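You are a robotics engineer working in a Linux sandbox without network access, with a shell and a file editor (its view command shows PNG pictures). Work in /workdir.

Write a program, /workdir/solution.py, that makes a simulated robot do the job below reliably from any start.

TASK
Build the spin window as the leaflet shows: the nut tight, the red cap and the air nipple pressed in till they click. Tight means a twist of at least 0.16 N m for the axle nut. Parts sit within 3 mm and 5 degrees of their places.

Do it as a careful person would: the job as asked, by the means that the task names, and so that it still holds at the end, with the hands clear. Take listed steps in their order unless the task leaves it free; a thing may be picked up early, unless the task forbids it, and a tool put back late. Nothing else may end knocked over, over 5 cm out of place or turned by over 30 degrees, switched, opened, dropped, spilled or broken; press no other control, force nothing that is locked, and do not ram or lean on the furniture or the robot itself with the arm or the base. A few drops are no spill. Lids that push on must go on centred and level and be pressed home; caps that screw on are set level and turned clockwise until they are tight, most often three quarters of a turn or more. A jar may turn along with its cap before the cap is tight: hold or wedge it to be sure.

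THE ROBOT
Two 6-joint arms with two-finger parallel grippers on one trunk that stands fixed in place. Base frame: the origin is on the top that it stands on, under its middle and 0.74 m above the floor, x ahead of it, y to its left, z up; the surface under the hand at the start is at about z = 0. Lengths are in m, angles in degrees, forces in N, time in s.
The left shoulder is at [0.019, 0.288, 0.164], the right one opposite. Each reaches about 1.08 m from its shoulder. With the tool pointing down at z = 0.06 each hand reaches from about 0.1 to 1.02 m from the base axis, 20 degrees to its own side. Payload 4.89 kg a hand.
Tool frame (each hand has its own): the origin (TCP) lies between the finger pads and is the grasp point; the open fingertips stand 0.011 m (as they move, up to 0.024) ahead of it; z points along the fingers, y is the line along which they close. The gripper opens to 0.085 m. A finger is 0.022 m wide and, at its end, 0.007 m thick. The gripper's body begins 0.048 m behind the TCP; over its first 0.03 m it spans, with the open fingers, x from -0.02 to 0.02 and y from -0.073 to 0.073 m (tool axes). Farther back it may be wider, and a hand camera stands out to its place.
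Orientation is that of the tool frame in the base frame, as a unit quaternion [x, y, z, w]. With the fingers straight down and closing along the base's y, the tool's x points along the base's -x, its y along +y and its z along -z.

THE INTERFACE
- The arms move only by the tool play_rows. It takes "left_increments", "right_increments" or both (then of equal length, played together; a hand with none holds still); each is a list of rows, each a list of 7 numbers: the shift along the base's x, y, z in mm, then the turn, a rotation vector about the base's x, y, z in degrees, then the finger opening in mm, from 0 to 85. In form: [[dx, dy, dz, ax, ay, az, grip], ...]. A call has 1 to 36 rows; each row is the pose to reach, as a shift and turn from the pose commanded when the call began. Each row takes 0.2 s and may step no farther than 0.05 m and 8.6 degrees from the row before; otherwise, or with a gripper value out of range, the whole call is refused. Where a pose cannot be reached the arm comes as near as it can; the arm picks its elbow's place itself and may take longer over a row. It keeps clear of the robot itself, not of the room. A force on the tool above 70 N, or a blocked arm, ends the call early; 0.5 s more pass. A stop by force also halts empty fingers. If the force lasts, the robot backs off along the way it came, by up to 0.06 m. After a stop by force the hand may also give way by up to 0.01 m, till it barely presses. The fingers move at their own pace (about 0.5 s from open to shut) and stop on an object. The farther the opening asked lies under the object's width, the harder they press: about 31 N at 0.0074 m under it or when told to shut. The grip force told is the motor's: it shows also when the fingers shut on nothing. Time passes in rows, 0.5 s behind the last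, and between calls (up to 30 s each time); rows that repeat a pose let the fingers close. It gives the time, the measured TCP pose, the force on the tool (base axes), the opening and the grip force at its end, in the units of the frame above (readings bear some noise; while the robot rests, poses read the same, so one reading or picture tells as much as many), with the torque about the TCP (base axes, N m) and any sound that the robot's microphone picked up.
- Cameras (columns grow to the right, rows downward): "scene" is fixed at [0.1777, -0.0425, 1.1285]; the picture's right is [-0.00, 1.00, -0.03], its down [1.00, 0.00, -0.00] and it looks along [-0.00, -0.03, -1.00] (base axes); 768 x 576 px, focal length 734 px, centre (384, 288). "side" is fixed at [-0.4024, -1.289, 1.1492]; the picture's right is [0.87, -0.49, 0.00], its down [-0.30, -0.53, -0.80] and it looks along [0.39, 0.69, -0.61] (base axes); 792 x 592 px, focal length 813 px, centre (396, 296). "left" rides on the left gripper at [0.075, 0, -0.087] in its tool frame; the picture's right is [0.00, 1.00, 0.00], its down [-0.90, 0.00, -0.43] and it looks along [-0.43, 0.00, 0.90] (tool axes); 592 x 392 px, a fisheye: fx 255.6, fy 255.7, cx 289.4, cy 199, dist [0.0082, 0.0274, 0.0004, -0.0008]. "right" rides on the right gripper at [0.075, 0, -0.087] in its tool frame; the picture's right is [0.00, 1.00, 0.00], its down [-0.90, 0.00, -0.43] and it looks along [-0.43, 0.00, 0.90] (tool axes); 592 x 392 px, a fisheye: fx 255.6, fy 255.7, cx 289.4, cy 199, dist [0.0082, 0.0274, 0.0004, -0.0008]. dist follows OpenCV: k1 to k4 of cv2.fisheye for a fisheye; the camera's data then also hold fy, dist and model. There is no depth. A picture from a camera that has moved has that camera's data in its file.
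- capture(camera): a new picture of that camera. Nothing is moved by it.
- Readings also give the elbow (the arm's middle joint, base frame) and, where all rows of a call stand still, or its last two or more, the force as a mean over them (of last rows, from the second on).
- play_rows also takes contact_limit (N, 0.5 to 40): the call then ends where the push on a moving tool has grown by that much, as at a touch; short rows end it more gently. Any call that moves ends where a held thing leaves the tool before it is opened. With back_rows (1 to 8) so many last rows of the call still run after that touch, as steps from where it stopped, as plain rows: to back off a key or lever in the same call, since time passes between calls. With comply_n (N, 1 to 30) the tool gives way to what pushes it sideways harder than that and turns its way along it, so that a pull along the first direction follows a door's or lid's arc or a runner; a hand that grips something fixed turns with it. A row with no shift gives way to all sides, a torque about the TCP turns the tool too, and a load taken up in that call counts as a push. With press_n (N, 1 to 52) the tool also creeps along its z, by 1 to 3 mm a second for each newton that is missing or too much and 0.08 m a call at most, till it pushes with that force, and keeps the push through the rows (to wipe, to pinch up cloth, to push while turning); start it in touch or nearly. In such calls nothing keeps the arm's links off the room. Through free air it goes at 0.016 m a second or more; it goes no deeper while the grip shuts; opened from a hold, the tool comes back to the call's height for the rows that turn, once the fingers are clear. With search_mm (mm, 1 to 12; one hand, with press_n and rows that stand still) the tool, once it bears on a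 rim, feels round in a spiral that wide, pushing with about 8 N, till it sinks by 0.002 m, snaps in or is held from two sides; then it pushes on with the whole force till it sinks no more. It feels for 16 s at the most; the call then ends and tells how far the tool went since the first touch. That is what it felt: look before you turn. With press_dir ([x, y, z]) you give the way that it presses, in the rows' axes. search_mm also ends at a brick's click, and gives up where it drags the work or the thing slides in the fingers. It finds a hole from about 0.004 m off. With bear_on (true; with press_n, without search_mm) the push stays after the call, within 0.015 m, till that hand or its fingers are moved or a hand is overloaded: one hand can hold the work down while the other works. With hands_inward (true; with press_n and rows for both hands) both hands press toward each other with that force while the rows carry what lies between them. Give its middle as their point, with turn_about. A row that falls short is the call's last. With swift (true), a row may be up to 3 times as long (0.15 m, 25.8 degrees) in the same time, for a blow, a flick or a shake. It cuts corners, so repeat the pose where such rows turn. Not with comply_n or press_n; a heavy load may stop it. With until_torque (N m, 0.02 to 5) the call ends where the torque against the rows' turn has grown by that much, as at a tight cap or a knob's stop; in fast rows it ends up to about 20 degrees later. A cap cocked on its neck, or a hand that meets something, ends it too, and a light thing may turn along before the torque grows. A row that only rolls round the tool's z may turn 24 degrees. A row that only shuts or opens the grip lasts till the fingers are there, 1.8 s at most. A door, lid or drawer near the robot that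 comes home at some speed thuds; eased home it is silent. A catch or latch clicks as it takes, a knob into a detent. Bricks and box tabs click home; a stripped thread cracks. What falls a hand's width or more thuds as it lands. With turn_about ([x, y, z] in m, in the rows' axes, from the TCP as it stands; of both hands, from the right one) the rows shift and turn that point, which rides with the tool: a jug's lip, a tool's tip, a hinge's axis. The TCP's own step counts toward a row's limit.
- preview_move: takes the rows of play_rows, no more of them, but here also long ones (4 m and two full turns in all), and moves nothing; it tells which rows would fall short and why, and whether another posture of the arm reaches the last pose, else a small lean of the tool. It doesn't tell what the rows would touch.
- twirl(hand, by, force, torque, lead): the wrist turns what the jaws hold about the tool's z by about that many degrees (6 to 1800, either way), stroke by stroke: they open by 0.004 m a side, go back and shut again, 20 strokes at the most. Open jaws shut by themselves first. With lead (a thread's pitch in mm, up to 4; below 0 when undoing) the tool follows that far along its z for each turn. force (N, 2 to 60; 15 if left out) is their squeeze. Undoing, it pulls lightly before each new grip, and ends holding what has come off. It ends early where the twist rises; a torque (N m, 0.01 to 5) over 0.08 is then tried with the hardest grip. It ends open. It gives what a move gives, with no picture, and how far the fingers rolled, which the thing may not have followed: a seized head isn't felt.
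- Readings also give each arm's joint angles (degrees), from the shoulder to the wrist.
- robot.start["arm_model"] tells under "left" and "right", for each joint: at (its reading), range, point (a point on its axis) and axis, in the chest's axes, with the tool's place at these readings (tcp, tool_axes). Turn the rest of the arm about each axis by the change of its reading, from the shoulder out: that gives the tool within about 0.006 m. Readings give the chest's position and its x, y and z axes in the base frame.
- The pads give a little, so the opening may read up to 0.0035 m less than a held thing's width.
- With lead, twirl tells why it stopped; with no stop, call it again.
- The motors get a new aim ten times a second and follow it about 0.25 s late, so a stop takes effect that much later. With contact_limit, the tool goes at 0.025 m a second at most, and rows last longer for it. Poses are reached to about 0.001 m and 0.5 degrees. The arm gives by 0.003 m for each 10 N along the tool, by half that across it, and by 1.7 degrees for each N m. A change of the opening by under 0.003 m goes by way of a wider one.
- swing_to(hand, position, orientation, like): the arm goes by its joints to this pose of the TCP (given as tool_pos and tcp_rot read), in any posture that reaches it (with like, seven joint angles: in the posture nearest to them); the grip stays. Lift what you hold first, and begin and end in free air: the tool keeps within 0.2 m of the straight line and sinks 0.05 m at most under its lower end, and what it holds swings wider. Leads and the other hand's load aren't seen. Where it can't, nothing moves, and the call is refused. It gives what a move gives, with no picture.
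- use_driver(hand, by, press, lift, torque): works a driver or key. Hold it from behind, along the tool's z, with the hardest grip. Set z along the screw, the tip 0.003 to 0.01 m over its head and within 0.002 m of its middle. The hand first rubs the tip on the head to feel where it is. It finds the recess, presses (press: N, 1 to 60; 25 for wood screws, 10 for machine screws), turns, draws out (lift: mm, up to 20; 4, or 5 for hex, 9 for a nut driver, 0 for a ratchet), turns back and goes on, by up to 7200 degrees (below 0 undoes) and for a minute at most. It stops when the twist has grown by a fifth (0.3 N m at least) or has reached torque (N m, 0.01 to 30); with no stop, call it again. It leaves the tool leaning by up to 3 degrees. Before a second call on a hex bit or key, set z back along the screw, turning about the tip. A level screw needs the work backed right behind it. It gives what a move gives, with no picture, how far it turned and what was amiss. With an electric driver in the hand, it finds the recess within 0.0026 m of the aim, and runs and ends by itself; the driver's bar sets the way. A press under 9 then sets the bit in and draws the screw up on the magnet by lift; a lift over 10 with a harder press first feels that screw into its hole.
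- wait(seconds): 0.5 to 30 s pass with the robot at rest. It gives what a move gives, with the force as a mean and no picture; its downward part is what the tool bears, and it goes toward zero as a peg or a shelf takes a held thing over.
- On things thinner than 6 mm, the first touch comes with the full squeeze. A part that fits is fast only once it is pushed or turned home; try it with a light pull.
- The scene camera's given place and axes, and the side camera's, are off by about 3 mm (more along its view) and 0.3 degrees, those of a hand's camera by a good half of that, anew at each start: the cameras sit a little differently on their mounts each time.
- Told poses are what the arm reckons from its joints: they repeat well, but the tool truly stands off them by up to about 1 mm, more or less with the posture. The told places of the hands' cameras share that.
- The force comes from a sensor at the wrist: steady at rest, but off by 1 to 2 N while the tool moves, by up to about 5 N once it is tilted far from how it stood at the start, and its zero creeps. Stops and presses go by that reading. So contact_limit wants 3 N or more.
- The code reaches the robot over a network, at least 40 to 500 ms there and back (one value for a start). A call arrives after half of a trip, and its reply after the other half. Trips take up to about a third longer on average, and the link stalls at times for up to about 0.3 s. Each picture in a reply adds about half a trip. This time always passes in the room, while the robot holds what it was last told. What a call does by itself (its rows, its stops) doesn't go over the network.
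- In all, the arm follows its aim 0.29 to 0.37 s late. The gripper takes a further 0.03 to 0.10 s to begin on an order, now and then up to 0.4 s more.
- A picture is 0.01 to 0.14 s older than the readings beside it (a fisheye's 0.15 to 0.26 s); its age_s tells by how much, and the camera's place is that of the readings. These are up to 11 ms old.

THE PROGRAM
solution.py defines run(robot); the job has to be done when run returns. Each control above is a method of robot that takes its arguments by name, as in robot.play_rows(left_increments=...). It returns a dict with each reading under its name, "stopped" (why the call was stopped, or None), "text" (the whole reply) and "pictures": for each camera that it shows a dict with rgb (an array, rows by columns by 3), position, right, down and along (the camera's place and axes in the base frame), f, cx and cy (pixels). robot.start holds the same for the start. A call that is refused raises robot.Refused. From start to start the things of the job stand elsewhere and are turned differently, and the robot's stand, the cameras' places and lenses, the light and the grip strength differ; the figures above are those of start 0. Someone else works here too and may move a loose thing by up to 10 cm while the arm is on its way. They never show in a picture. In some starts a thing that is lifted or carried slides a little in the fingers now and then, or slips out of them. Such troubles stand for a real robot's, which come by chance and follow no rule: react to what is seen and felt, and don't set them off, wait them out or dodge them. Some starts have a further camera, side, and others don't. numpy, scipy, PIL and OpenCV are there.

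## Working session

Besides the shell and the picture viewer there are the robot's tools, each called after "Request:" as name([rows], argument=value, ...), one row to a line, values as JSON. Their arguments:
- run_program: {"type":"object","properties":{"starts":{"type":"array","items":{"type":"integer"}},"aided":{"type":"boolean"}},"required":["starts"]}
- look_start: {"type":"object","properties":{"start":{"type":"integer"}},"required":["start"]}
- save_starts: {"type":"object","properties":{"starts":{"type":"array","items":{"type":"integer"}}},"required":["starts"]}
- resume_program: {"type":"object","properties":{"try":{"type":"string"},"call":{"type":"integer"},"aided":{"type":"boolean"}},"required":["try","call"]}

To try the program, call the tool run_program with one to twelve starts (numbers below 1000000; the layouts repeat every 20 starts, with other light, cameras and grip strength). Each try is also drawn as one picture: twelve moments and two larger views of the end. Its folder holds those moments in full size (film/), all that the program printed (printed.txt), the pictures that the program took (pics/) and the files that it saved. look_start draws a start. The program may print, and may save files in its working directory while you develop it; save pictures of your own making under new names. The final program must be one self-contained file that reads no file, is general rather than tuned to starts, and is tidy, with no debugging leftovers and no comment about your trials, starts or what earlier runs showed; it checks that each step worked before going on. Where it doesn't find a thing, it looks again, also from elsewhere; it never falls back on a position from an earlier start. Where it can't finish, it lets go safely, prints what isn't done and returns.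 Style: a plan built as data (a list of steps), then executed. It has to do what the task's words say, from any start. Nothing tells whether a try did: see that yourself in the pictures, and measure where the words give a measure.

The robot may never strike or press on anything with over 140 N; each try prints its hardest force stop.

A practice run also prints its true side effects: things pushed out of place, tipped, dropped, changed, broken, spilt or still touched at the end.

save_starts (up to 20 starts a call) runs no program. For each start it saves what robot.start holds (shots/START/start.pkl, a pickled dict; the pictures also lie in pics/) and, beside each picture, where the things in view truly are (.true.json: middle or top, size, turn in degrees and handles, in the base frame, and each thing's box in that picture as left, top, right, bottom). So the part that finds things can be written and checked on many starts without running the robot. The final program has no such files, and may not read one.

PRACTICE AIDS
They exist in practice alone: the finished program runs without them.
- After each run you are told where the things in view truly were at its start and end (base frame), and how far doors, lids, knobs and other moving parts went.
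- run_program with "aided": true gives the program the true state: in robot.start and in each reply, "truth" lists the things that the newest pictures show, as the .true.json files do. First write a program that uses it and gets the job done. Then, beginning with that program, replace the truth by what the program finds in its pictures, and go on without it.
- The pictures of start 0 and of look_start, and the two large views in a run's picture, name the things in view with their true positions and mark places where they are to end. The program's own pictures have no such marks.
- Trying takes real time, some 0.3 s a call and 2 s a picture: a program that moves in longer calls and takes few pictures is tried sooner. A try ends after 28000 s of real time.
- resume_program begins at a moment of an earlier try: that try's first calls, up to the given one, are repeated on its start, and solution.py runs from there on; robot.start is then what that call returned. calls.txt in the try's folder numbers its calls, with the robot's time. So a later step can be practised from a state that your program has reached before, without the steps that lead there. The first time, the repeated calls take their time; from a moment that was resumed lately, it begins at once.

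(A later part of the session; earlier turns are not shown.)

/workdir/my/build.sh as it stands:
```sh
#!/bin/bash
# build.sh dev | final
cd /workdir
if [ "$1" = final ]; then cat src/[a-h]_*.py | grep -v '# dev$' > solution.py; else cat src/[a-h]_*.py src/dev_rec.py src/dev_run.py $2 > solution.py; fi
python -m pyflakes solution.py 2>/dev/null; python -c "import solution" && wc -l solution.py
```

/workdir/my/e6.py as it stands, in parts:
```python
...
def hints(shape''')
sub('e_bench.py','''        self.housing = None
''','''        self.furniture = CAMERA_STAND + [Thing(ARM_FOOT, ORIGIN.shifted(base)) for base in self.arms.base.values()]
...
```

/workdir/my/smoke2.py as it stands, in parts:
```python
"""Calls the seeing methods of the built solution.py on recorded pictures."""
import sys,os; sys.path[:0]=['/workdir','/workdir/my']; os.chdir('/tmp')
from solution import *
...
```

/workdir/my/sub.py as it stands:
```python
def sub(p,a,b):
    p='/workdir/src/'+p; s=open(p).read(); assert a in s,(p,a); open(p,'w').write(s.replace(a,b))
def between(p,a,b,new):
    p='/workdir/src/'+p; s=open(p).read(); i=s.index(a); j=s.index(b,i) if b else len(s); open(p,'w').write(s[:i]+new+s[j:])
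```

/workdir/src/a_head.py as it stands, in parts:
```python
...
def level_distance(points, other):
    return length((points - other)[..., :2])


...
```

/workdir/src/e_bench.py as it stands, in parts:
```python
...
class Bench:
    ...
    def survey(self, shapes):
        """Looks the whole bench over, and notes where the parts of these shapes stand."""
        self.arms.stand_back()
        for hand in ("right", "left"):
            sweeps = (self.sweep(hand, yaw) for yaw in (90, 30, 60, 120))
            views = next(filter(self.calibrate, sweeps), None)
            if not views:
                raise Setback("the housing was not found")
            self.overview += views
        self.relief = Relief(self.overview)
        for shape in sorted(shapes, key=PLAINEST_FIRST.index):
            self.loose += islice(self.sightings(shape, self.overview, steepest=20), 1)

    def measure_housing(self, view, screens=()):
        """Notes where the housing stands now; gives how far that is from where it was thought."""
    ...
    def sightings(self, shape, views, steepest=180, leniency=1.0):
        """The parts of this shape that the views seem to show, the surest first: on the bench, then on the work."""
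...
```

Request:
run_program(starts=[160,161,162,163,164,165,166,167,168,169,173,178])

```text
start 160: the program ran to its end; ended at 756 s after 538 calls; force stops 0; side effects: none; picture: runs/021_start160/film.png
truly, at the start (base frame, m): window housing middle [0.272, -0.034, 0.036], turned -167.0 degrees; motor stator middle [0.089, 0.082, 0.007], turned -155.0 degrees; ball bearing middle [0.185, 0.125, 0.018], turned -90.0 degrees; bearing spacer middle [0.255, 0.125, 0.02], turned -90.0 degrees; ball bearing middle [0.185, 0.188, 0.018], turned -90.0 degrees; rotor middle [0.295, 0.363, 0.027], turned 38.0 degrees; glass disc middle [0.319, -0.247, 0.022], turned -93.0 degrees; guard ring middle [0.242, -0.45, 0.02], turned -123.0 degrees; axle nut middle [0.183, -0.2, 0.024], turned 44.0 degrees; hub cap middle [0.056, -0.16, 0.009], turned -66.0 degrees; air nipple middle [0.062, -0.061, 0.021], turned -80.0 degrees; blue t-shirt middle [0.519, -0.443, 0.044], its own corners (two of the hem, then the upper outer ends) [[0.518, -0.32, 0.002], [0.526, -0.462, 0.001], [0.423, -0.341, 0.001], [0.576, -0.371, 0.001]], the middle of its top edge [0.485, -0.58, 0.005], 13% lying open; leaflet middle [0.557, -0.079, 0.133], turned -86.0 degrees; grey t-shirt middle [0.514, 0.352, 0.054], its own corners (two of the hem, then the upper outer ends) [[0.485, 0.264, 0.002], [0.503, 0.312, 0.001], [0.575, 0.249, 0.017], [0.557, 0.28, 0.005]], the middle of its top edge [0.519, 0.382, 0.098], 10% lying open; glass board middle [0.266, -0.322, 0.01], turned -93.0 degrees; motor board middle [0.255, 0.185, 0.011], turned -90.0 degrees
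truly, at the end (base frame, m): window housing middle [0.272, -0.034, 0.036], turned -167.0 degrees; motor stator middle [0.292, -0.03, 0.019], turned 149.0 degrees; ball bearing middle [0.291, -0.03, 0.032], turned -114.0 degrees; bearing spacer middle [0.291, -0.03, 0.042], turned -110.0 degrees; ball bearing middle [0.292, -0.03, 0.052], turned -112.0 degrees; rotor middle [0.292, -0.029, 0.04], turned 11.0 degrees; glass disc middle [0.292, -0.029, 0.066], turned -140.0 degrees; guard ring middle [0.292, -0.03, 0.054], turned -22.0 degrees; axle nut middle [0.292, -0.03, 0.072], turned 68.0 degrees; hub cap middle [0.292, -0.03, 0.086], turned -34.0 degrees; air nipple middle [0.2, -0.05, 0.041], turned -13.0 degrees; blue t-shirt middle [0.519, -0.443, 0.044], its own corners (two of the hem, then the upper outer ends) [[0.518, -0.32, 0.002], [0.526, -0.462, 0.001], [0.423, -0.341, 0.001], [0.576, -0.371, 0.001]], the middle of its top edge [0.485, -0.58, 0.005], 13% lying open; glass board middle [0.266, -0.322, 0.01], turned -93.0 degrees; leaflet middle [0.557, -0.079, 0.133], turned -86.0 degrees; end mill board middle [0.445, -0.395, 0.717], turned -90.0 degrees
The spin window is built.

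start 161: the program ran to its end; ended at 824 s after 556 calls; force stops 0; side effects: none; picture: runs/021_start161/film.png
truly, at the start (base frame, m): window housing middle [0.168, -0.132, 0.036], turned -174.0 degrees; motor stator middle [0.407, 0.099, 0.015], turned 178.0 degrees; ball bearing middle [0.235, 0.025, 0.018], turned -90.0 degrees; bearing spacer middle [0.305, 0.025, 0.02], turned -90.0 degrees; ball bearing middle [0.235, 0.088, 0.018], turned -90.0 degrees; rotor middle [0.281, 0.203, 0.032], turned 30.0 degrees; glass disc middle [0.371, -0.236, 0.011], turned -149.0 degrees; guard ring middle [0.363, -0.563, 0.019], turned -9.0 degrees; axle nut middle [0.404, -0.438, 0.024], turned 124.0 degrees; hub cap middle [0.151, -0.269, 0.009], turned 16.0 degrees; air nipple middle [0.178, 0.128, 0.021], turned 95.0 degrees; leaflet middle [0.574, -0.109, 0.133], turned -93.0 degrees; glass board middle [0.305, -0.42, 0.01], turned -90.0 degrees; blue t-shirt middle [0.569, -0.543, 0.044], its own corners (two of the hem, then the upper outer ends) [[0.568, -0.42, 0.002], [0.576, -0.562, 0.001], [0.473, -0.441, 0.001], [0.626, -0.471, 0.001]], the middle of its top edge [0.535, -0.679, 0.005], 13% lying open; motor board middle [0.305, 0.085, 0.011], turned -90.0 degrees; grey t-shirt middle [0.564, 0.252, 0.054], its own corners (two of the hem, then the upper outer ends) [[0.535, 0.164, 0.002], [0.553, 0.212, 0.001], [0.625, 0.149, 0.017], [0.607, 0.18, 0.005]], the middle of its top edge [0.569, 0.282, 0.098], 10% lying open
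truly, at the end (base frame, m): window housing middle [0.169, -0.132, 0.036], turned -174.0 degrees; motor stator middle [0.188, -0.13, 0.019], turned -153.0 degrees; ball bearing middle [0.188, -0.13, 0.052], turned -123.0 degrees; bearing spacer middle [0.188, -0.13, 0.042], turned -121.0 degrees; ball bearing middle [0.188, -0.13, 0.032], turned -117.0 degrees; rotor middle [0.188, -0.13, 0.04], turned 76.0 degrees; glass disc middle [0.188, -0.13, 0.066], turned -99.0 degrees; guard ring middle [0.189, -0.13, 0.054], turned -166.0 degrees; axle nut middle [0.188, -0.13, 0.072], turned -158.0 degrees; hub cap middle [0.188, -0.13, 0.086], turned 28.0 degrees; air nipple middle [0.095, -0.14, 0.041], turned 174.0 degrees; glass board middle [0.305, -0.42, 0.01], turned -90.0 degrees; blue t-shirt middle [0.569, -0.543, 0.044], its own corners (two of the hem, then the upper outer ends) [[0.568, -0.42, 0.002], [0.576, -0.562, 0.001], [0.473, -0.441, 0.001], [0.626, -0.471, 0.001]], the middle of its top edge [0.535, -0.679, 0.005], 13% lying open; leaflet middle [0.574, -0.109, 0.133], turned -93.0 degrees
The spin window is built.

start 162: the program ran to its end; ended at 955 s after 553 calls; force stops 0; side effects: none; picture: runs/021_start162/film.png
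truly, at the start (base frame, m): window housing middle [0.23, -0.018, 0.036], turned 1.0 degrees; motor stator middle [0.188, 0.133, 0.007], turned -4.0 degrees; ball bearing middle [0.28, 0.132, 0.018], turned -92.0 degrees; bearing spacer middle [0.35, 0.13, 0.02], turned -92.0 degrees; ball bearing middle [0.282, 0.195, 0.018], turned -92.0 degrees; rotor middle [0.322, 0.265, 0.035], turned -68.0 degrees; glass disc middle [0.405, -0.242, 0.022], turned -90.0 degrees; guard ring middle [0.396, -0.462, 0.02], turned 54.0 degrees; axle nut middle [0.31, -0.199, 0.024], turned -56.0 degrees; hub cap middle [0.212, -0.33, 0.009], turned -102.0 degrees; air nipple middle [0.418, 0.091, 0.029], turned -108.0 degrees; grey t-shirt middle [0.614, 0.352, 0.054], its own corners (two of the hem, then the upper outer ends) [[0.585, 0.264, 0.002], [0.603, 0.312, 0.001], [0.676, 0.249, 0.017], [0.657, 0.279, 0.005]], the middle of its top edge [0.619, 0.381, 0.098], 10% lying open; glass board middle [0.355, -0.32, 0.01], turned -90.0 degrees; blue t-shirt middle [0.619, -0.443, 0.044], its own corners (two of the hem, then the upper outer ends) [[0.618, -0.32, 0.002], [0.626, -0.462, 0.001], [0.523, -0.342, 0.001], [0.676, -0.372, 0.001]], the middle of its top edge [0.585, -0.58, 0.005], 13% lying open; leaflet middle [0.636, -0.03, 0.133], turned -97.0 degrees; end mill board middle [0.545, -0.395, 0.717], turned -90.0 degrees
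truly, at the end (base frame, m): window housing middle [0.23, -0.018, 0.036], turned 1.0 degrees; motor stator middle [0.209, -0.019, 0.019], turned -21.0 degrees; ball bearing middle [0.21, -0.019, 0.032], turned -121.0 degrees; bearing spacer middle [0.21, -0.019, 0.042], turned -117.0 degrees; ball bearing middle [0.209, -0.019, 0.052], turned -141.0 degrees; rotor middle [0.21, -0.019, 0.04], turned -23.0 degrees; glass disc middle [0.21, -0.018, 0.066], turned -59.0 degrees; guard ring middle [0.21, -0.019, 0.054], turned 67.0 degrees; axle nut middle [0.21, -0.019, 0.072], turned -32.0 degrees; hub cap middle [0.21, -0.019, 0.086], turned 33.0 degrees; air nipple middle [0.303, -0.017, 0.041], turned -91.0 degrees; glass board middle [0.355, -0.32, 0.01], turned -90.0 degrees; blue t-shirt middle [0.619, -0.443, 0.044], its own corners (two of the hem, then the upper outer ends) [[0.618, -0.32, 0.002], [0.626, -0.462, 0.001], [0.523, -0.342, 0.001], [0.676, -0.372, 0.001]], the middle of its top edge [0.585, -0.58, 0.005], 13% lying open
The spin window is built.

start 163: the program ran to its end; ended at 842 s after 550 calls; force stops 0; side effects: none; picture: runs/021_start163/film.png
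truly, at the start (base frame, m): window housing middle [0.334, -0.104, 0.036], turned -94.0 degrees; motor stator middle [0.393, 0.196, 0.015], turned -104.0 degrees; ball bearing middle [0.288, 0.078, 0.018], turned -93.0 degrees; bearing spacer middle [0.358, 0.074, 0.02], turned -93.0 degrees; ball bearing middle [0.291, 0.141, 0.018], turned -93.0 degrees; rotor middle [0.139, 0.14, 0.027], turned -59.0 degrees; glass disc middle [0.388, -0.293, 0.022], turned -89.0 degrees; guard ring middle [0.371, -0.496, 0.02], turned -96.0 degrees; axle nut middle [0.276, -0.249, 0.024], turned -108.0 degrees; hub cap middle [0.463, -0.108, 0.009], turned 135.0 degrees; air nipple middle [0.217, -0.102, 0.021], turned 23.0 degrees; blue t-shirt middle [0.619, -0.493, 0.044], its own corners (two of the hem, then the upper outer ends) [[0.618, -0.37, 0.002], [0.626, -0.512, 0.001], [0.523, -0.391, 0.001], [0.676, -0.421, 0.001]], the middle of its top edge [0.585, -0.629, 0.005], 13% lying open; glass board middle [0.339, -0.371, 0.01], turned -89.0 degrees; leaflet middle [0.638, -0.068, 0.133], turned -94.0 degrees; grey t-shirt middle [0.614, 0.302, 0.054], its own corners (two of the hem, then the upper outer ends) [[0.585, 0.214, 0.002], [0.603, 0.262, 0.001], [0.675, 0.199, 0.017], [0.657, 0.23, 0.005]], the middle of its top edge [0.619, 0.332, 0.098], 10% lying open; motor board middle [0.361, 0.134, 0.011], turned -93.0 degrees
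truly, at the end (base frame, m): window housing middle [0.334, -0.104, 0.036], turned -94.0 degrees; motor stator middle [0.335, -0.085, 0.019], turned -87.0 degrees; ball bearing middle [0.335, -0.084, 0.052], turned -121.0 degrees; bearing spacer middle [0.335, -0.084, 0.042], turned -116.0 degrees; ball bearing middle [0.335, -0.084, 0.032], turned -100.0 degrees; rotor middle [0.335, -0.084, 0.04], turned -115.0 degrees; glass disc middle [0.335, -0.084, 0.066], turned -119.0 degrees; guard ring middle [0.335, -0.085, 0.054], turned 143.0 degrees; axle nut middle [0.335, -0.084, 0.072], turned -110.0 degrees; hub cap middle [0.335, -0.084, 0.086], turned 163.0 degrees; air nipple middle [0.329, -0.178, 0.041], turned 83.0 degrees; glass board middle [0.339, -0.371, 0.01], turned -89.0 degrees; blue t-shirt middle [0.619, -0.493, 0.044], its own corners (two of the hem, then the upper outer ends) [[0.618, -0.37, 0.002], [0.626, -0.512, 0.001], [0.523, -0.391, 0.001], [0.676, -0.421, 0.001]], the middle of its top edge [0.585, -0.629, 0.005], 13% lying open
The spin window is built.

start 164: the program ran to its end; ended at 858 s after 551 calls; force stops 0; side effects: none; picture: runs/021_start164/film.png
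truly, at the start (base frame, m): window housing middle [0.332, -0.049, 0.036], turned 96.0 degrees; motor stator middle [0.192, 0.172, 0.007], turned -5.0 degrees; ball bearing middle [0.285, 0.125, 0.018], turned -90.0 degrees; bearing spacer middle [0.355, 0.125, 0.02], turned -90.0 degrees; ball bearing middle [0.285, 0.188, 0.018], turned -90.0 degrees; rotor middle [0.484, 0.095, 0.032], turned 173.0 degrees; glass disc middle [0.339, -0.269, 0.018], turned 109.0 degrees; guard ring middle [0.402, -0.427, 0.02], turned -80.0 degrees; axle nut middle [0.181, -0.257, 0.016], turned 22.0 degrees; hub cap middle [0.46, -0.054, 0.009], turned -108.0 degrees; air nipple middle [0.226, 0.116, 0.021], turned -41.0 degrees; leaflet middle [0.634, -0.029, 0.133], turned -89.0 degrees; blue t-shirt middle [0.619, -0.443, 0.044], its own corners (two of the hem, then the upper outer ends) [[0.618, -0.32, 0.002], [0.626, -0.462, 0.001], [0.523, -0.341, 0.001], [0.676, -0.371, 0.001]], the middle of its top edge [0.585, -0.579, 0.005], 13% lying open; grey t-shirt middle [0.614, 0.352, 0.054], its own corners (two of the hem, then the upper outer ends) [[0.585, 0.264, 0.002], [0.603, 0.312, 0.001], [0.675, 0.249, 0.017], [0.657, 0.28, 0.005]], the middle of its top edge [0.619, 0.382, 0.098], 10% lying open; motor board middle [0.355, 0.185, 0.011], turned -90.0 degrees; glass board middle [0.355, -0.32, 0.01], turned -90.0 degrees
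truly, at the end (base frame, m): window housing middle [0.332, -0.049, 0.036], turned 96.0 degrees; motor stator middle [0.334, -0.069, 0.019], turned -40.0 degrees; ball bearing middle [0.334, -0.069, 0.032], turned -118.0 degrees; bearing spacer middle [0.334, -0.069, 0.042], turned -114.0 degrees; ball bearing middle [0.334, -0.069, 0.052], turned -119.0 degrees; rotor middle [0.334, -0.069, 0.04], turned 153.0 degrees; glass disc middle [0.334, -0.069, 0.066], turned 99.0 degrees; guard ring middle [0.333, -0.069, 0.054], turned 154.0 degrees; axle nut middle [0.334, -0.069, 0.072], turned -1.0 degrees; hub cap middle [0.334, -0.069, 0.086], turned -139.0 degrees; air nipple middle [0.325, 0.024, 0.041], turned -16.0 degrees; glass board middle [0.355, -0.32, 0.01], turned -90.0 degrees; blue t-shirt middle [0.619, -0.443, 0.044], its own corners (two of the hem, then the upper outer ends) [[0.618, -0.32, 0.002], [0.626, -0.462, 0.001], [0.523, -0.341, 0.001], [0.676, -0.371, 0.001]], the middle of its top edge [0.585, -0.579, 0.005], 13% lying open
The spin window is built.

start 165: the program ran to its end; ended at 792 s after 547 calls; force stops 0; side effects: none; picture: runs/021_start165/film.png
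truly, at the start (base frame, m): window housing middle [0.283, -0.086, 0.036], turned -20.0 degrees; motor stator middle [0.082, 0.132, 0.007], turned -21.0 degrees; ball bearing middle [0.181, 0.078, 0.018], turned -92.0 degrees; bearing spacer middle [0.251, 0.075, 0.02], turned -92.0 degrees; ball bearing middle [0.184, 0.141, 0.018], turned -92.0 degrees; rotor middle [0.385, 0.096, 0.033], turned -107.0 degrees; glass disc middle [0.304, -0.303, 0.022], turned -94.0 degrees; guard ring middle [0.231, -0.465, 0.02], turned -92.0 degrees; axle nut middle [0.109, -0.107, 0.016], turned 1.0 degrees; hub cap middle [0.212, -0.255, 0.017], turned -58.0 degrees; air nipple middle [0.314, 0.097, 0.029], turned 20.0 degrees; leaflet middle [0.549, -0.082, 0.133], turned -95.0 degrees; grey t-shirt middle [0.514, 0.302, 0.054], its own corners (two of the hem, then the upper outer ends) [[0.485, 0.214, 0.002], [0.503, 0.262, 0.001], [0.575, 0.199, 0.017], [0.557, 0.23, 0.005]], the middle of its top edge [0.519, 0.332, 0.098], 10% lying open; blue t-shirt middle [0.519, -0.493, 0.044], its own corners (two of the hem, then the upper outer ends) [[0.518, -0.37, 0.002], [0.526, -0.512, 0.001], [0.423, -0.391, 0.001], [0.576, -0.421, 0.001]], the middle of its top edge [0.485, -0.63, 0.005], 13% lying open; motor board middle [0.253, 0.135, 0.011], turned -92.0 degrees; glass board middle [0.249, -0.377, 0.01], turned -94.0 degrees
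truly, at the end (base frame, m): window housing middle [0.282, -0.086, 0.036], turned -20.0 degrees; ball bearing middle [0.264, -0.079, 0.052], turned -119.0 degrees; bearing spacer middle [0.264, -0.079, 0.042], turned -110.0 degrees; ball bearing middle [0.264, -0.079, 0.032], turned -123.0 degrees; rotor middle [0.263, -0.079, 0.04], turned -150.0 degrees; glass disc middle [0.264, -0.079, 0.066], turned -77.0 degrees; guard ring middle [0.264, -0.079, 0.054], turned 41.0 degrees; axle nut middle [0.264, -0.079, 0.072], turned 32.0 degrees; hub cap middle [0.264, -0.079, 0.087], turned -102.0 degrees; air nipple middle [0.352, -0.111, 0.041], turned 15.0 degrees; blue t-shirt middle [0.519, -0.493, 0.044], its own corners (two of the hem, then the upper outer ends) [[0.518, -0.37, 0.002], [0.526, -0.512, 0.001], [0.423, -0.391, 0.001], [0.576, -0.421, 0.001]], the middle of its top edge [0.485, -0.63, 0.005], 13% lying open; glass board middle [0.249, -0.377, 0.01], turned -94.0 degrees; leaflet middle [0.549, -0.082, 0.133], turned -95.0 degrees
The spin window is built.

start 166: the program ran to its end; ended at 731 s after 544 calls; force stops 0; side effects: none; picture: runs/021_start166/film.png
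truly, at the start (base frame, m): window housing middle [0.34, 0.061, 0.036], turned -87.0 degrees; motor stator middle [0.367, 0.423, 0.007], turned 66.0 degrees; ball bearing middle [0.285, 0.225, 0.018], turned -90.0 degrees; bearing spacer middle [0.355, 0.225, 0.02], turned -90.0 degrees; ball bearing middle [0.285, 0.288, 0.018], turned -90.0 degrees; rotor middle [0.208, 0.086, 0.027], turned 24.0 degrees; glass disc middle [0.167, -0.25, 0.012], turned 63.0 degrees; guard ring middle [0.351, -0.349, 0.02], turned -115.0 degrees; axle nut middle [0.493, 0.045, 0.016], turned 99.0 degrees; hub cap middle [0.23, -0.071, 0.014], turned -89.0 degrees; air nipple middle [0.169, 0.213, 0.021], turned 43.0 degrees; grey t-shirt middle [0.614, 0.452, 0.054], its own corners (two of the hem, then the upper outer ends) [[0.585, 0.364, 0.002], [0.603, 0.412, 0.001], [0.676, 0.349, 0.017], [0.657, 0.379, 0.005]], the middle of its top edge [0.619, 0.481, 0.098], 10% lying open; leaflet middle [0.648, 0.062, 0.133], turned -96.0 degrees; motor board middle [0.355, 0.285, 0.011], turned -90.0 degrees; blue t-shirt middle [0.619, -0.343, 0.044], its own corners (two of the hem, then the upper outer ends) [[0.618, -0.22, 0.002], [0.626, -0.362, 0.001], [0.523, -0.242, 0.001], [0.676, -0.272, 0.001]], the middle of its top edge [0.585, -0.48, 0.005], 13% lying open; glass board middle [0.328, -0.229, 0.01], turned -94.0 degrees
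truly, at the end (base frame, m): window housing middle [0.339, 0.061, 0.036], turned -87.0 degrees; motor stator middle [0.338, 0.081, 0.019], turned 118.0 degrees; ball bearing middle [0.338, 0.081, 0.032], turned -101.0 degrees; bearing spacer middle [0.338, 0.081, 0.042], turned -114.0 degrees; ball bearing middle [0.338, 0.081, 0.052], turned -109.0 degrees; rotor middle [0.339, 0.081, 0.04], turned -75.0 degrees; glass disc middle [0.339, 0.081, 0.066], turned 24.0 degrees; guard ring middle [0.338, 0.081, 0.054], turned 100.0 degrees; axle nut middle [0.338, 0.081, 0.072], turned 71.0 degrees; hub cap middle [0.338, 0.081, 0.086], turned -47.0 degrees; air nipple middle [0.344, -0.013, 0.041], turned 120.0 degrees; blue t-shirt middle [0.619, -0.343, 0.044], its own corners (two of the hem, then the upper outer ends) [[0.618, -0.22, 0.002], [0.626, -0.362, 0.001], [0.523, -0.242, 0.001], [0.676, -0.272, 0.001]], the middle of its top edge [0.585, -0.48, 0.005], 13% lying open; glass board middle [0.328, -0.229, 0.01], turned -94.0 degrees
The spin window is built.

start 167: the program ran to its end; ended at 1008 s after 643 calls; force stops 0; side effects: none; picture: runs/021_start167/film.png
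truly, at the start (base frame, m): window housing middle [0.327, 0.014, 0.036], turned -26.0 degrees; motor stator middle [0.174, 0.316, 0.012], turned 50.0 degrees; ball bearing middle [0.235, 0.175, 0.018], turned -90.0 degrees; bearing spacer middle [0.305, 0.175, 0.02], turned -90.0 degrees; ball bearing middle [0.235, 0.238, 0.018], turned -90.0 degrees; rotor middle [0.299, 0.403, 0.027], turned 58.0 degrees; glass disc middle [0.36, -0.186, 0.022], turned -96.0 degrees; guard ring middle [0.256, -0.35, 0.02], turned 119.0 degrees; axle nut middle [0.175, -0.18, 0.016], turned -123.0 degrees; hub cap middle [0.173, -0.116, 0.009], turned -154.0 degrees; air nipple middle [0.424, 0.166, 0.029], turned 120.0 degrees; leaflet middle [0.582, -0.001, 0.133], turned -89.0 degrees; grey t-shirt middle [0.564, 0.402, 0.054], its own corners (two of the hem, then the upper outer ends) [[0.535, 0.314, 0.002], [0.553, 0.362, 0.001], [0.626, 0.299, 0.017], [0.607, 0.329, 0.005]], the middle of its top edge [0.569, 0.431, 0.098], 10% lying open; blue t-shirt middle [0.569, -0.393, 0.044], its own corners (two of the hem, then the upper outer ends) [[0.568, -0.27, 0.002], [0.576, -0.412, 0.001], [0.473, -0.292, 0.001], [0.626, -0.322, 0.001]], the middle of its top edge [0.535, -0.53, 0.005], 13% lying open; glass board middle [0.302, -0.258, 0.01], turned -96.0 degrees; collet board middle [0.495, 0.375, 0.709], turned -90.0 degrees
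truly, at the end (base frame, m): window housing middle [0.327, 0.014, 0.036], turned -26.0 degrees; motor stator middle [0.308, 0.023, 0.019], turned -72.0 degrees; ball bearing middle [0.308, 0.023, 0.052], turned -114.0 degrees; bearing spacer middle [0.308, 0.023, 0.042], turned -110.0 degrees; ball bearing middle [0.308, 0.023, 0.032], turned -91.0 degrees; rotor middle [0.308, 0.023, 0.04], turned 91.0 degrees; glass disc middle [0.308, 0.023, 0.066], turned -132.0 degrees; guard ring middle [0.309, 0.023, 0.054], turned -150.0 degrees; axle nut middle [0.309, 0.023, 0.072], turned -93.0 degrees; hub cap middle [0.309, 0.023, 0.087], turned -171.0 degrees; air nipple middle [0.393, -0.018, 0.041], turned 166.0 degrees; blue t-shirt middle [0.569, -0.393, 0.044], its own corners (two of the hem, then the upper outer ends) [[0.568, -0.27, 0.002], [0.576, -0.412, 0.001], [0.473, -0.292, 0.001], [0.626, -0.322, 0.001]], the middle of its top edge [0.535, -0.53, 0.005], 13% lying open; glass board middle [0.302, -0.258, 0.01], turned -96.0 degrees
Trying again, as the rotor is not in the fingers.
Trying again, as the rotor was found elsewhere.
Trying again, as the part slipped out of the fingers.
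Trying again, as the axle nut was found elsewhere.
The spin window is built.

start 168: the program ran to its end; ended at 1054 s after 552 calls; force stops 0; side effects: none; picture: runs/021_start168/film.png
truly, at the start (base frame, m): window housing middle [0.235, -0.05, 0.036], turned -90.0 degrees; motor stator middle [0.106, 0.051, 0.007], turned 127.0 degrees; ball bearing middle [0.185, 0.125, 0.018], turned -90.0 degrees; bearing spacer middle [0.255, 0.125, 0.02], turned -90.0 degrees; ball bearing middle [0.185, 0.188, 0.018], turned -90.0 degrees; rotor middle [0.139, 0.3, 0.032], turned -18.0 degrees; glass disc middle [0.172, -0.312, 0.016], turned 85.0 degrees; guard ring middle [0.306, -0.408, 0.02], turned -94.0 degrees; axle nut middle [0.395, 0.001, 0.016], turned -54.0 degrees; hub cap middle [0.122, -0.106, 0.009], turned -144.0 degrees; air nipple middle [0.41, 0.216, 0.021], turned -122.0 degrees; grey t-shirt middle [0.514, 0.352, 0.054], its own corners (two of the hem, then the upper outer ends) [[0.485, 0.264, 0.002], [0.503, 0.312, 0.001], [0.576, 0.249, 0.017], [0.557, 0.279, 0.005]], the middle of its top edge [0.519, 0.381, 0.098], 10% lying open; leaflet middle [0.556, -0.046, 0.133], turned -85.0 degrees; blue t-shirt middle [0.519, -0.443, 0.044], its own corners (two of the hem, then the upper outer ends) [[0.518, -0.32, 0.002], [0.526, -0.462, 0.001], [0.423, -0.342, 0.001], [0.576, -0.372, 0.001]], the middle of its top edge [0.485, -0.58, 0.005], 13% lying open; glass board middle [0.271, -0.341, 0.01], turned -94.0 degrees
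truly, at the end (base frame, m): window housing middle [0.235, -0.05, 0.036], turned -90.0 degrees; motor stator middle [0.235, -0.03, 0.019], turned -166.0 degrees; ball bearing middle [0.235, -0.03, 0.032], turned -107.0 degrees; bearing spacer middle [0.235, -0.03, 0.042], turned -111.0 degrees; ball bearing middle [0.235, -0.03, 0.052], turned -112.0 degrees; rotor middle [0.234, -0.03, 0.04], turned -89.0 degrees; glass disc middle [0.234, -0.03, 0.066], turned 133.0 degrees; guard ring middle [0.235, -0.03, 0.054], turned 141.0 degrees; axle nut middle [0.235, -0.03, 0.072], turned -79.0 degrees; hub cap middle [0.235, -0.03, 0.086], turned -175.0 degrees; air nipple middle [0.235, -0.124, 0.041], turned -123.0 degrees; blue t-shirt middle [0.519, -0.443, 0.044], its own corners (two of the hem, then the upper outer ends) [[0.518, -0.32, 0.002], [0.526, -0.462, 0.001], [0.423, -0.342, 0.001], [0.576, -0.372, 0.001]], the middle of its top edge [0.485, -0.58, 0.005], 13% lying open; glass board middle [0.271, -0.341, 0.01], turned -94.0 degrees; leaflet middle [0.556, -0.046, 0.133], turned -85.0 degrees
The spin window is built.

start 169: the program ran to its end; ended at 829 s after 549 calls; force stops 0; side effects: none; picture: runs/021_start169/film.png
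truly, at the start (base frame, m): window housing middle [0.307, 0.039, 0.036], turned -2.0 degrees; motor stator middle [0.206, 0.345, 0.015], turned 78.0 degrees; ball bearing middle [0.223, 0.228, 0.018], turned -91.0 degrees; bearing spacer middle [0.293, 0.226, 0.02], turned -91.0 degrees; ball bearing middle [0.224, 0.291, 0.018], turned -91.0 degrees; rotor middle [0.406, 0.168, 0.032], turned -116.0 degrees; glass disc middle [0.348, -0.125, 0.022], turned -82.0 degrees; guard ring middle [0.325, -0.29, 0.02], turned -166.0 degrees; axle nut middle [0.44, 0.021, 0.016], turned 124.0 degrees; hub cap middle [0.147, -0.006, 0.009], turned -33.0 degrees; air nipple middle [0.17, 0.118, 0.021], turned 3.0 degrees; grey t-shirt middle [0.564, 0.452, 0.054], its own corners (two of the hem, then the upper outer ends) [[0.535, 0.364, 0.002], [0.553, 0.412, 0.001], [0.626, 0.349, 0.017], [0.607, 0.379, 0.005]], the middle of its top edge [0.569, 0.481, 0.098], 10% lying open; leaflet middle [0.583, 0.088, 0.133], turned -90.0 degrees; glass board middle [0.309, -0.21, 0.01], turned -82.0 degrees; motor board middle [0.294, 0.286, 0.011], turned -91.0 degrees; collet board middle [0.495, 0.425, 0.709], turned -90.0 degrees
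truly, at the end (base frame, m): window housing middle [0.306, 0.039, 0.036], turned -2.0 degrees; motor stator middle [0.286, 0.039, 0.019], turned 15.0 degrees; ball bearing middle [0.286, 0.039, 0.032], turned -120.0 degrees; bearing spacer middle [0.286, 0.039, 0.042], turned -115.0 degrees; ball bearing middle [0.286, 0.039, 0.052], turned -74.0 degrees; rotor middle [0.286, 0.039, 0.04], turned -1.0 degrees; glass disc middle [0.287, 0.039, 0.066], turned -79.0 degrees; guard ring middle [0.286, 0.039, 0.054], turned 165.0 degrees; axle nut middle [0.286, 0.039, 0.072], turned 157.0 degrees; hub cap middle [0.286, 0.039, 0.086], turned -31.0 degrees; air nipple middle [0.38, 0.037, 0.041], turned -29.0 degrees; blue t-shirt middle [0.569, -0.343, 0.044], its own corners (two of the hem, then the upper outer ends) [[0.568, -0.22, 0.002], [0.576, -0.362, 0.001], [0.473, -0.242, 0.001], [0.626, -0.272, 0.001]], the middle of its top edge [0.535, -0.48, 0.005], 13% lying open; glass board middle [0.309, -0.21, 0.01], turned -82.0 degrees
The spin window is built.

start 173: the program ran to its end; ended at 958 s after 635 calls; force stops 0; side effects: none; picture: runs/021_start173/film.png
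truly, at the start (base frame, m): window housing middle [0.368, -0.05, 0.036], turned 121.0 degrees; motor stator middle [0.392, 0.304, 0.011], turned 118.0 degrees; ball bearing middle [0.285, 0.125, 0.018], turned -90.0 degrees; bearing spacer middle [0.355, 0.125, 0.02], turned -90.0 degrees; ball bearing middle [0.285, 0.188, 0.018], turned -90.0 degrees; rotor middle [0.214, 0.139, 0.032], turned 153.0 degrees; glass disc middle [0.426, -0.261, 0.022], turned -93.0 degrees; guard ring middle [0.349, -0.463, 0.02], turned 163.0 degrees; axle nut middle [0.222, -0.147, 0.016], turned -68.0 degrees; hub cap middle [0.258, -0.293, 0.017], turned 77.0 degrees; air nipple middle [0.367, 0.093, 0.029], turned 56.0 degrees; grey t-shirt middle [0.614, 0.352, 0.054], its own corners (two of the hem, then the upper outer ends) [[0.585, 0.264, 0.002], [0.603, 0.312, 0.001], [0.676, 0.249, 0.017], [0.657, 0.279, 0.005]], the middle of its top edge [0.619, 0.381, 0.098], 10% lying open; motor board middle [0.355, 0.185, 0.011], turned -90.0 degrees; leaflet middle [0.643, -0.026, 0.133], turned -89.0 degrees; glass board middle [0.372, -0.336, 0.01], turned -93.0 degrees; blue t-shirt middle [0.619, -0.443, 0.044], its own corners (two of the hem, then the upper outer ends) [[0.618, -0.32, 0.002], [0.626, -0.462, 0.001], [0.523, -0.342, 0.001], [0.676, -0.372, 0.001]], the middle of its top edge [0.585, -0.58, 0.005], 13% lying open
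truly, at the end (base frame, m): window housing middle [0.306, -0.063, 0.036], turned 122.0 degrees; motor stator middle [0.317, -0.08, 0.019], turned 85.0 degrees; ball bearing middle [0.317, -0.08, 0.032], turned -101.0 degrees; bearing spacer middle [0.317, -0.08, 0.042], turned -90.0 degrees; ball bearing middle [0.317, -0.08, 0.052], turned -120.0 degrees; rotor middle [0.317, -0.08, 0.04], turned 94.0 degrees; glass disc middle [0.316, -0.08, 0.066], turned 47.0 degrees; guard ring middle [0.317, -0.08, 0.054], turned 43.0 degrees; axle nut middle [0.317, -0.08, 0.072], turned -35.0 degrees; hub cap middle [0.317, -0.08, 0.086], turned 83.0 degrees; air nipple middle [0.267, -0.001, 0.041], turned 135.0 degrees; glass board middle [0.372, -0.338, 0.01], turned -93.0 degrees; blue t-shirt middle [0.619, -0.443, 0.044], its own corners (two of the hem, then the upper outer ends) [[0.618, -0.32, 0.002], [0.626, -0.462, 0.001], [0.523, -0.342, 0.001], [0.676, -0.372, 0.001]], the middle of its top edge [0.585, -0.58, 0.005], 13% lying open
Trying again, as the part slipped out of the fingers.
Trying again, as the part slipped out of the fingers.
Trying again, as the glass disc was found elsewhere.
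The spin window is built.

start 178: the program ran to its end; ended at 840 s after 556 calls; force stops 0; side effects: none; picture: runs/021_start178/film.png
truly, at the start (base frame, m): window housing middle [0.249, -0.063, 0.036], turned -7.0 degrees; motor stator middle [0.459, 0.158, 0.007], turned 158.0 degrees; ball bearing middle [0.235, 0.075, 0.018], turned -90.0 degrees; bearing spacer middle [0.305, 0.075, 0.02], turned -90.0 degrees; ball bearing middle [0.235, 0.138, 0.018], turned -90.0 degrees; rotor middle [0.204, 0.239, 0.033], turned -144.0 degrees; glass disc middle [0.355, -0.292, 0.022], turned -90.0 degrees; guard ring middle [0.332, -0.468, 0.02], turned -105.0 degrees; axle nut middle [0.19, -0.242, 0.024], turned 123.0 degrees; hub cap middle [0.205, -0.436, 0.017], turned 44.0 degrees; air nipple middle [0.404, -0.133, 0.021], turned -92.0 degrees; blue t-shirt middle [0.569, -0.493, 0.044], its own corners (two of the hem, then the upper outer ends) [[0.568, -0.37, 0.002], [0.576, -0.512, 0.001], [0.473, -0.392, 0.001], [0.626, -0.422, 0.001]], the middle of its top edge [0.535, -0.63, 0.005], 13% lying open; leaflet middle [0.586, -0.106, 0.133], turned -94.0 degrees; grey t-shirt middle [0.564, 0.302, 0.054], its own corners (two of the hem, then the upper outer ends) [[0.535, 0.214, 0.002], [0.553, 0.262, 0.001], [0.626, 0.199, 0.017], [0.607, 0.229, 0.005]], the middle of its top edge [0.569, 0.331, 0.098], 10% lying open; motor board middle [0.305, 0.135, 0.011], turned -90.0 degrees; setting block middle [0.491, 0.015, 0.767], turned -90.0 degrees
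truly, at the end (base frame, m): window housing middle [0.248, -0.062, 0.036], turned -7.0 degrees; motor stator middle [0.228, -0.06, 0.019], turned 100.0 degrees; ball bearing middle [0.228, -0.06, 0.052], turned -79.0 degrees; bearing spacer middle [0.228, -0.06, 0.042], turned -120.0 degrees; ball bearing middle [0.228, -0.06, 0.032], turned -103.0 degrees; rotor middle [0.228, -0.06, 0.04], turned 151.0 degrees; glass disc middle [0.228, -0.061, 0.066], turned -90.0 degrees; guard ring middle [0.228, -0.06, 0.054], turned 117.0 degrees; axle nut middle [0.228, -0.06, 0.072], turned 95.0 degrees; hub cap middle [0.228, -0.06, 0.086], turned -166.0 degrees; air nipple middle [0.321, -0.071, 0.041], turned -120.0 degrees; blue t-shirt middle [0.569, -0.493, 0.044], its own corners (two of the hem, then the upper outer ends) [[0.568, -0.37, 0.002], [0.576, -0.512, 0.001], [0.473, -0.392, 0.001], [0.626, -0.422, 0.001]], the middle of its top edge [0.535, -0.63, 0.005], 13% lying open; glass board middle [0.305, -0.37, 0.01], turned -90.0 degrees; leaflet middle [0.586, -0.106, 0.133], turned -94.0 degrees
The spin window is built.
```

View /workdir/runs/021_start173/film.png

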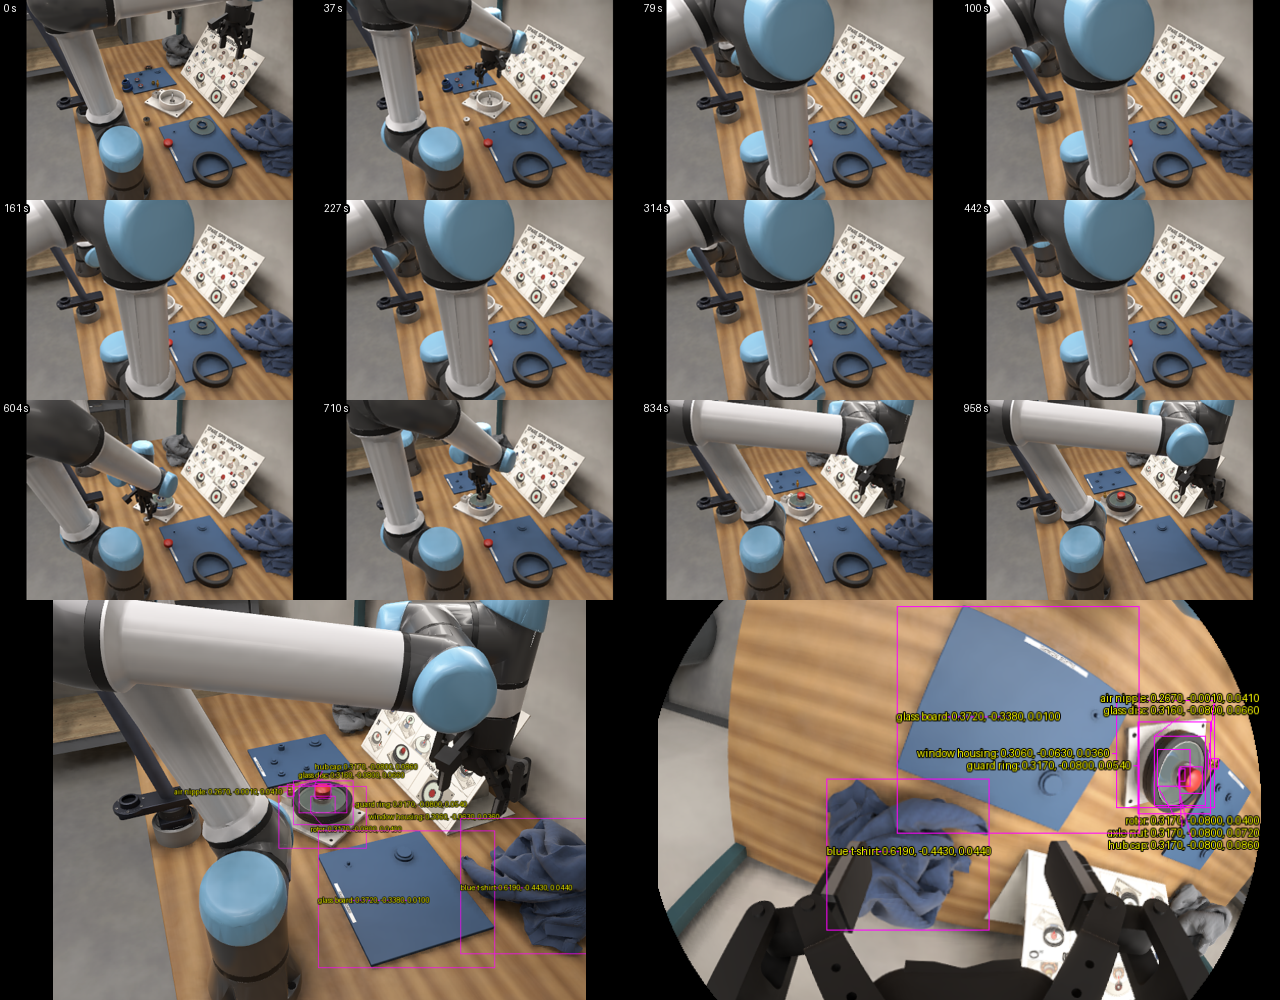

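View /workdir/runs/021_start165/film.png

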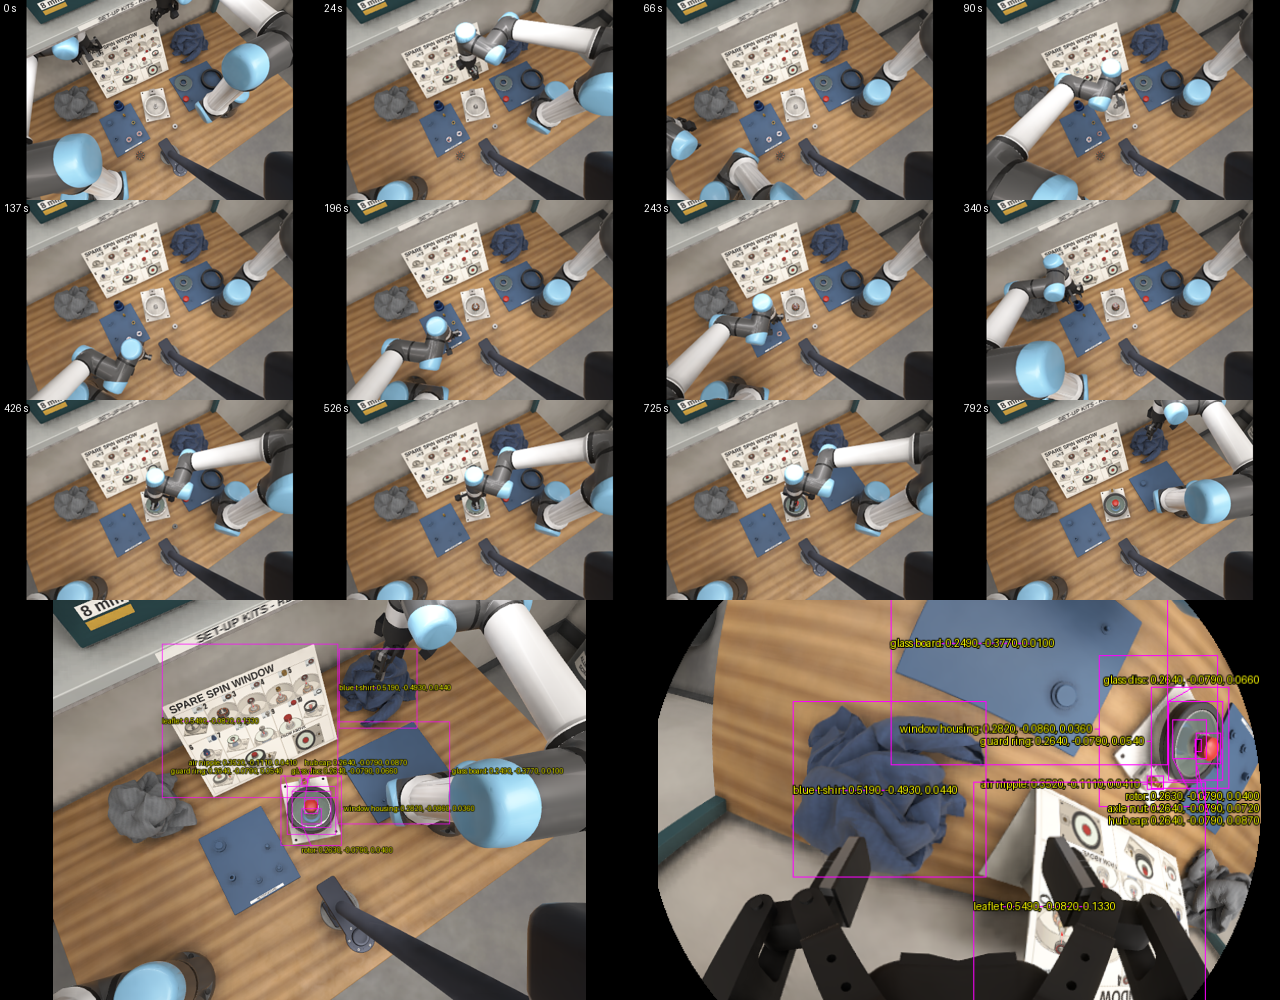

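```bash
cd /workdir; cp solution.py my/final021.py; ls runs/021_start173 runs/021_start173/pics | head -30; cat runs/021_start173/printed.txt; head -5 runs/021_start173/calls.txt
```

```text
runs/021_start173:
calls.txt
film
film.png
pics
printed.txt
solution.py

runs/021_start173/pics:
000_left.json
000_left.png
000_right.json
000_right.png
000_scene.json
000_scene.png
000_side.json
000_side.png
010_right.json
010_right.png
015_right.json
015_right.png
019_right.json
019_right.png
024_right.json
024_right.png
028_right.json
028_right.png
033_right.json
033_right.png
038_right.json
Trying again, as the part slipped out of the fingers.
Trying again, as the part slipped out of the fingers.
Trying again, as the glass disc was found elsewhere.
The spin window is built.
1 1.1 s wait
2 3.4 s play_rows
3 5.6 s play_rows
4 12.1 s play_rows
5 12.2 s preview_move
```

```bash
cd /workdir; cat > /tmp/e.py <<'E'
import sys; sys.path.insert(0,'/workdir/my')
from sub import *
sub('e_bench.py','''            self.loose += islice(self.sightings(shape, self.overview, steepest=20), 1)
''','''            self.loose += islice(self.sightings(shape, self.overview, steepest=20), 1)
        self.loose.sort(key=lambda part: level_distance(part.middle, self.housing.middle))
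''')
sub('e_bench.py','and notes where the parts of these shapes stand."""','and notes where the parts of these shapes stand, the nearest first."""')
E
python /tmp/e.py; my/build.sh dev; cd my; python smoke.py | tail -1; python smoke2.py; df -h /workdir | tail -1
```

```text
1771 solution.py
ok rows 2061 cpu 48
ok 2
/dev/vda        252G  9.5G   72G  12% /
```

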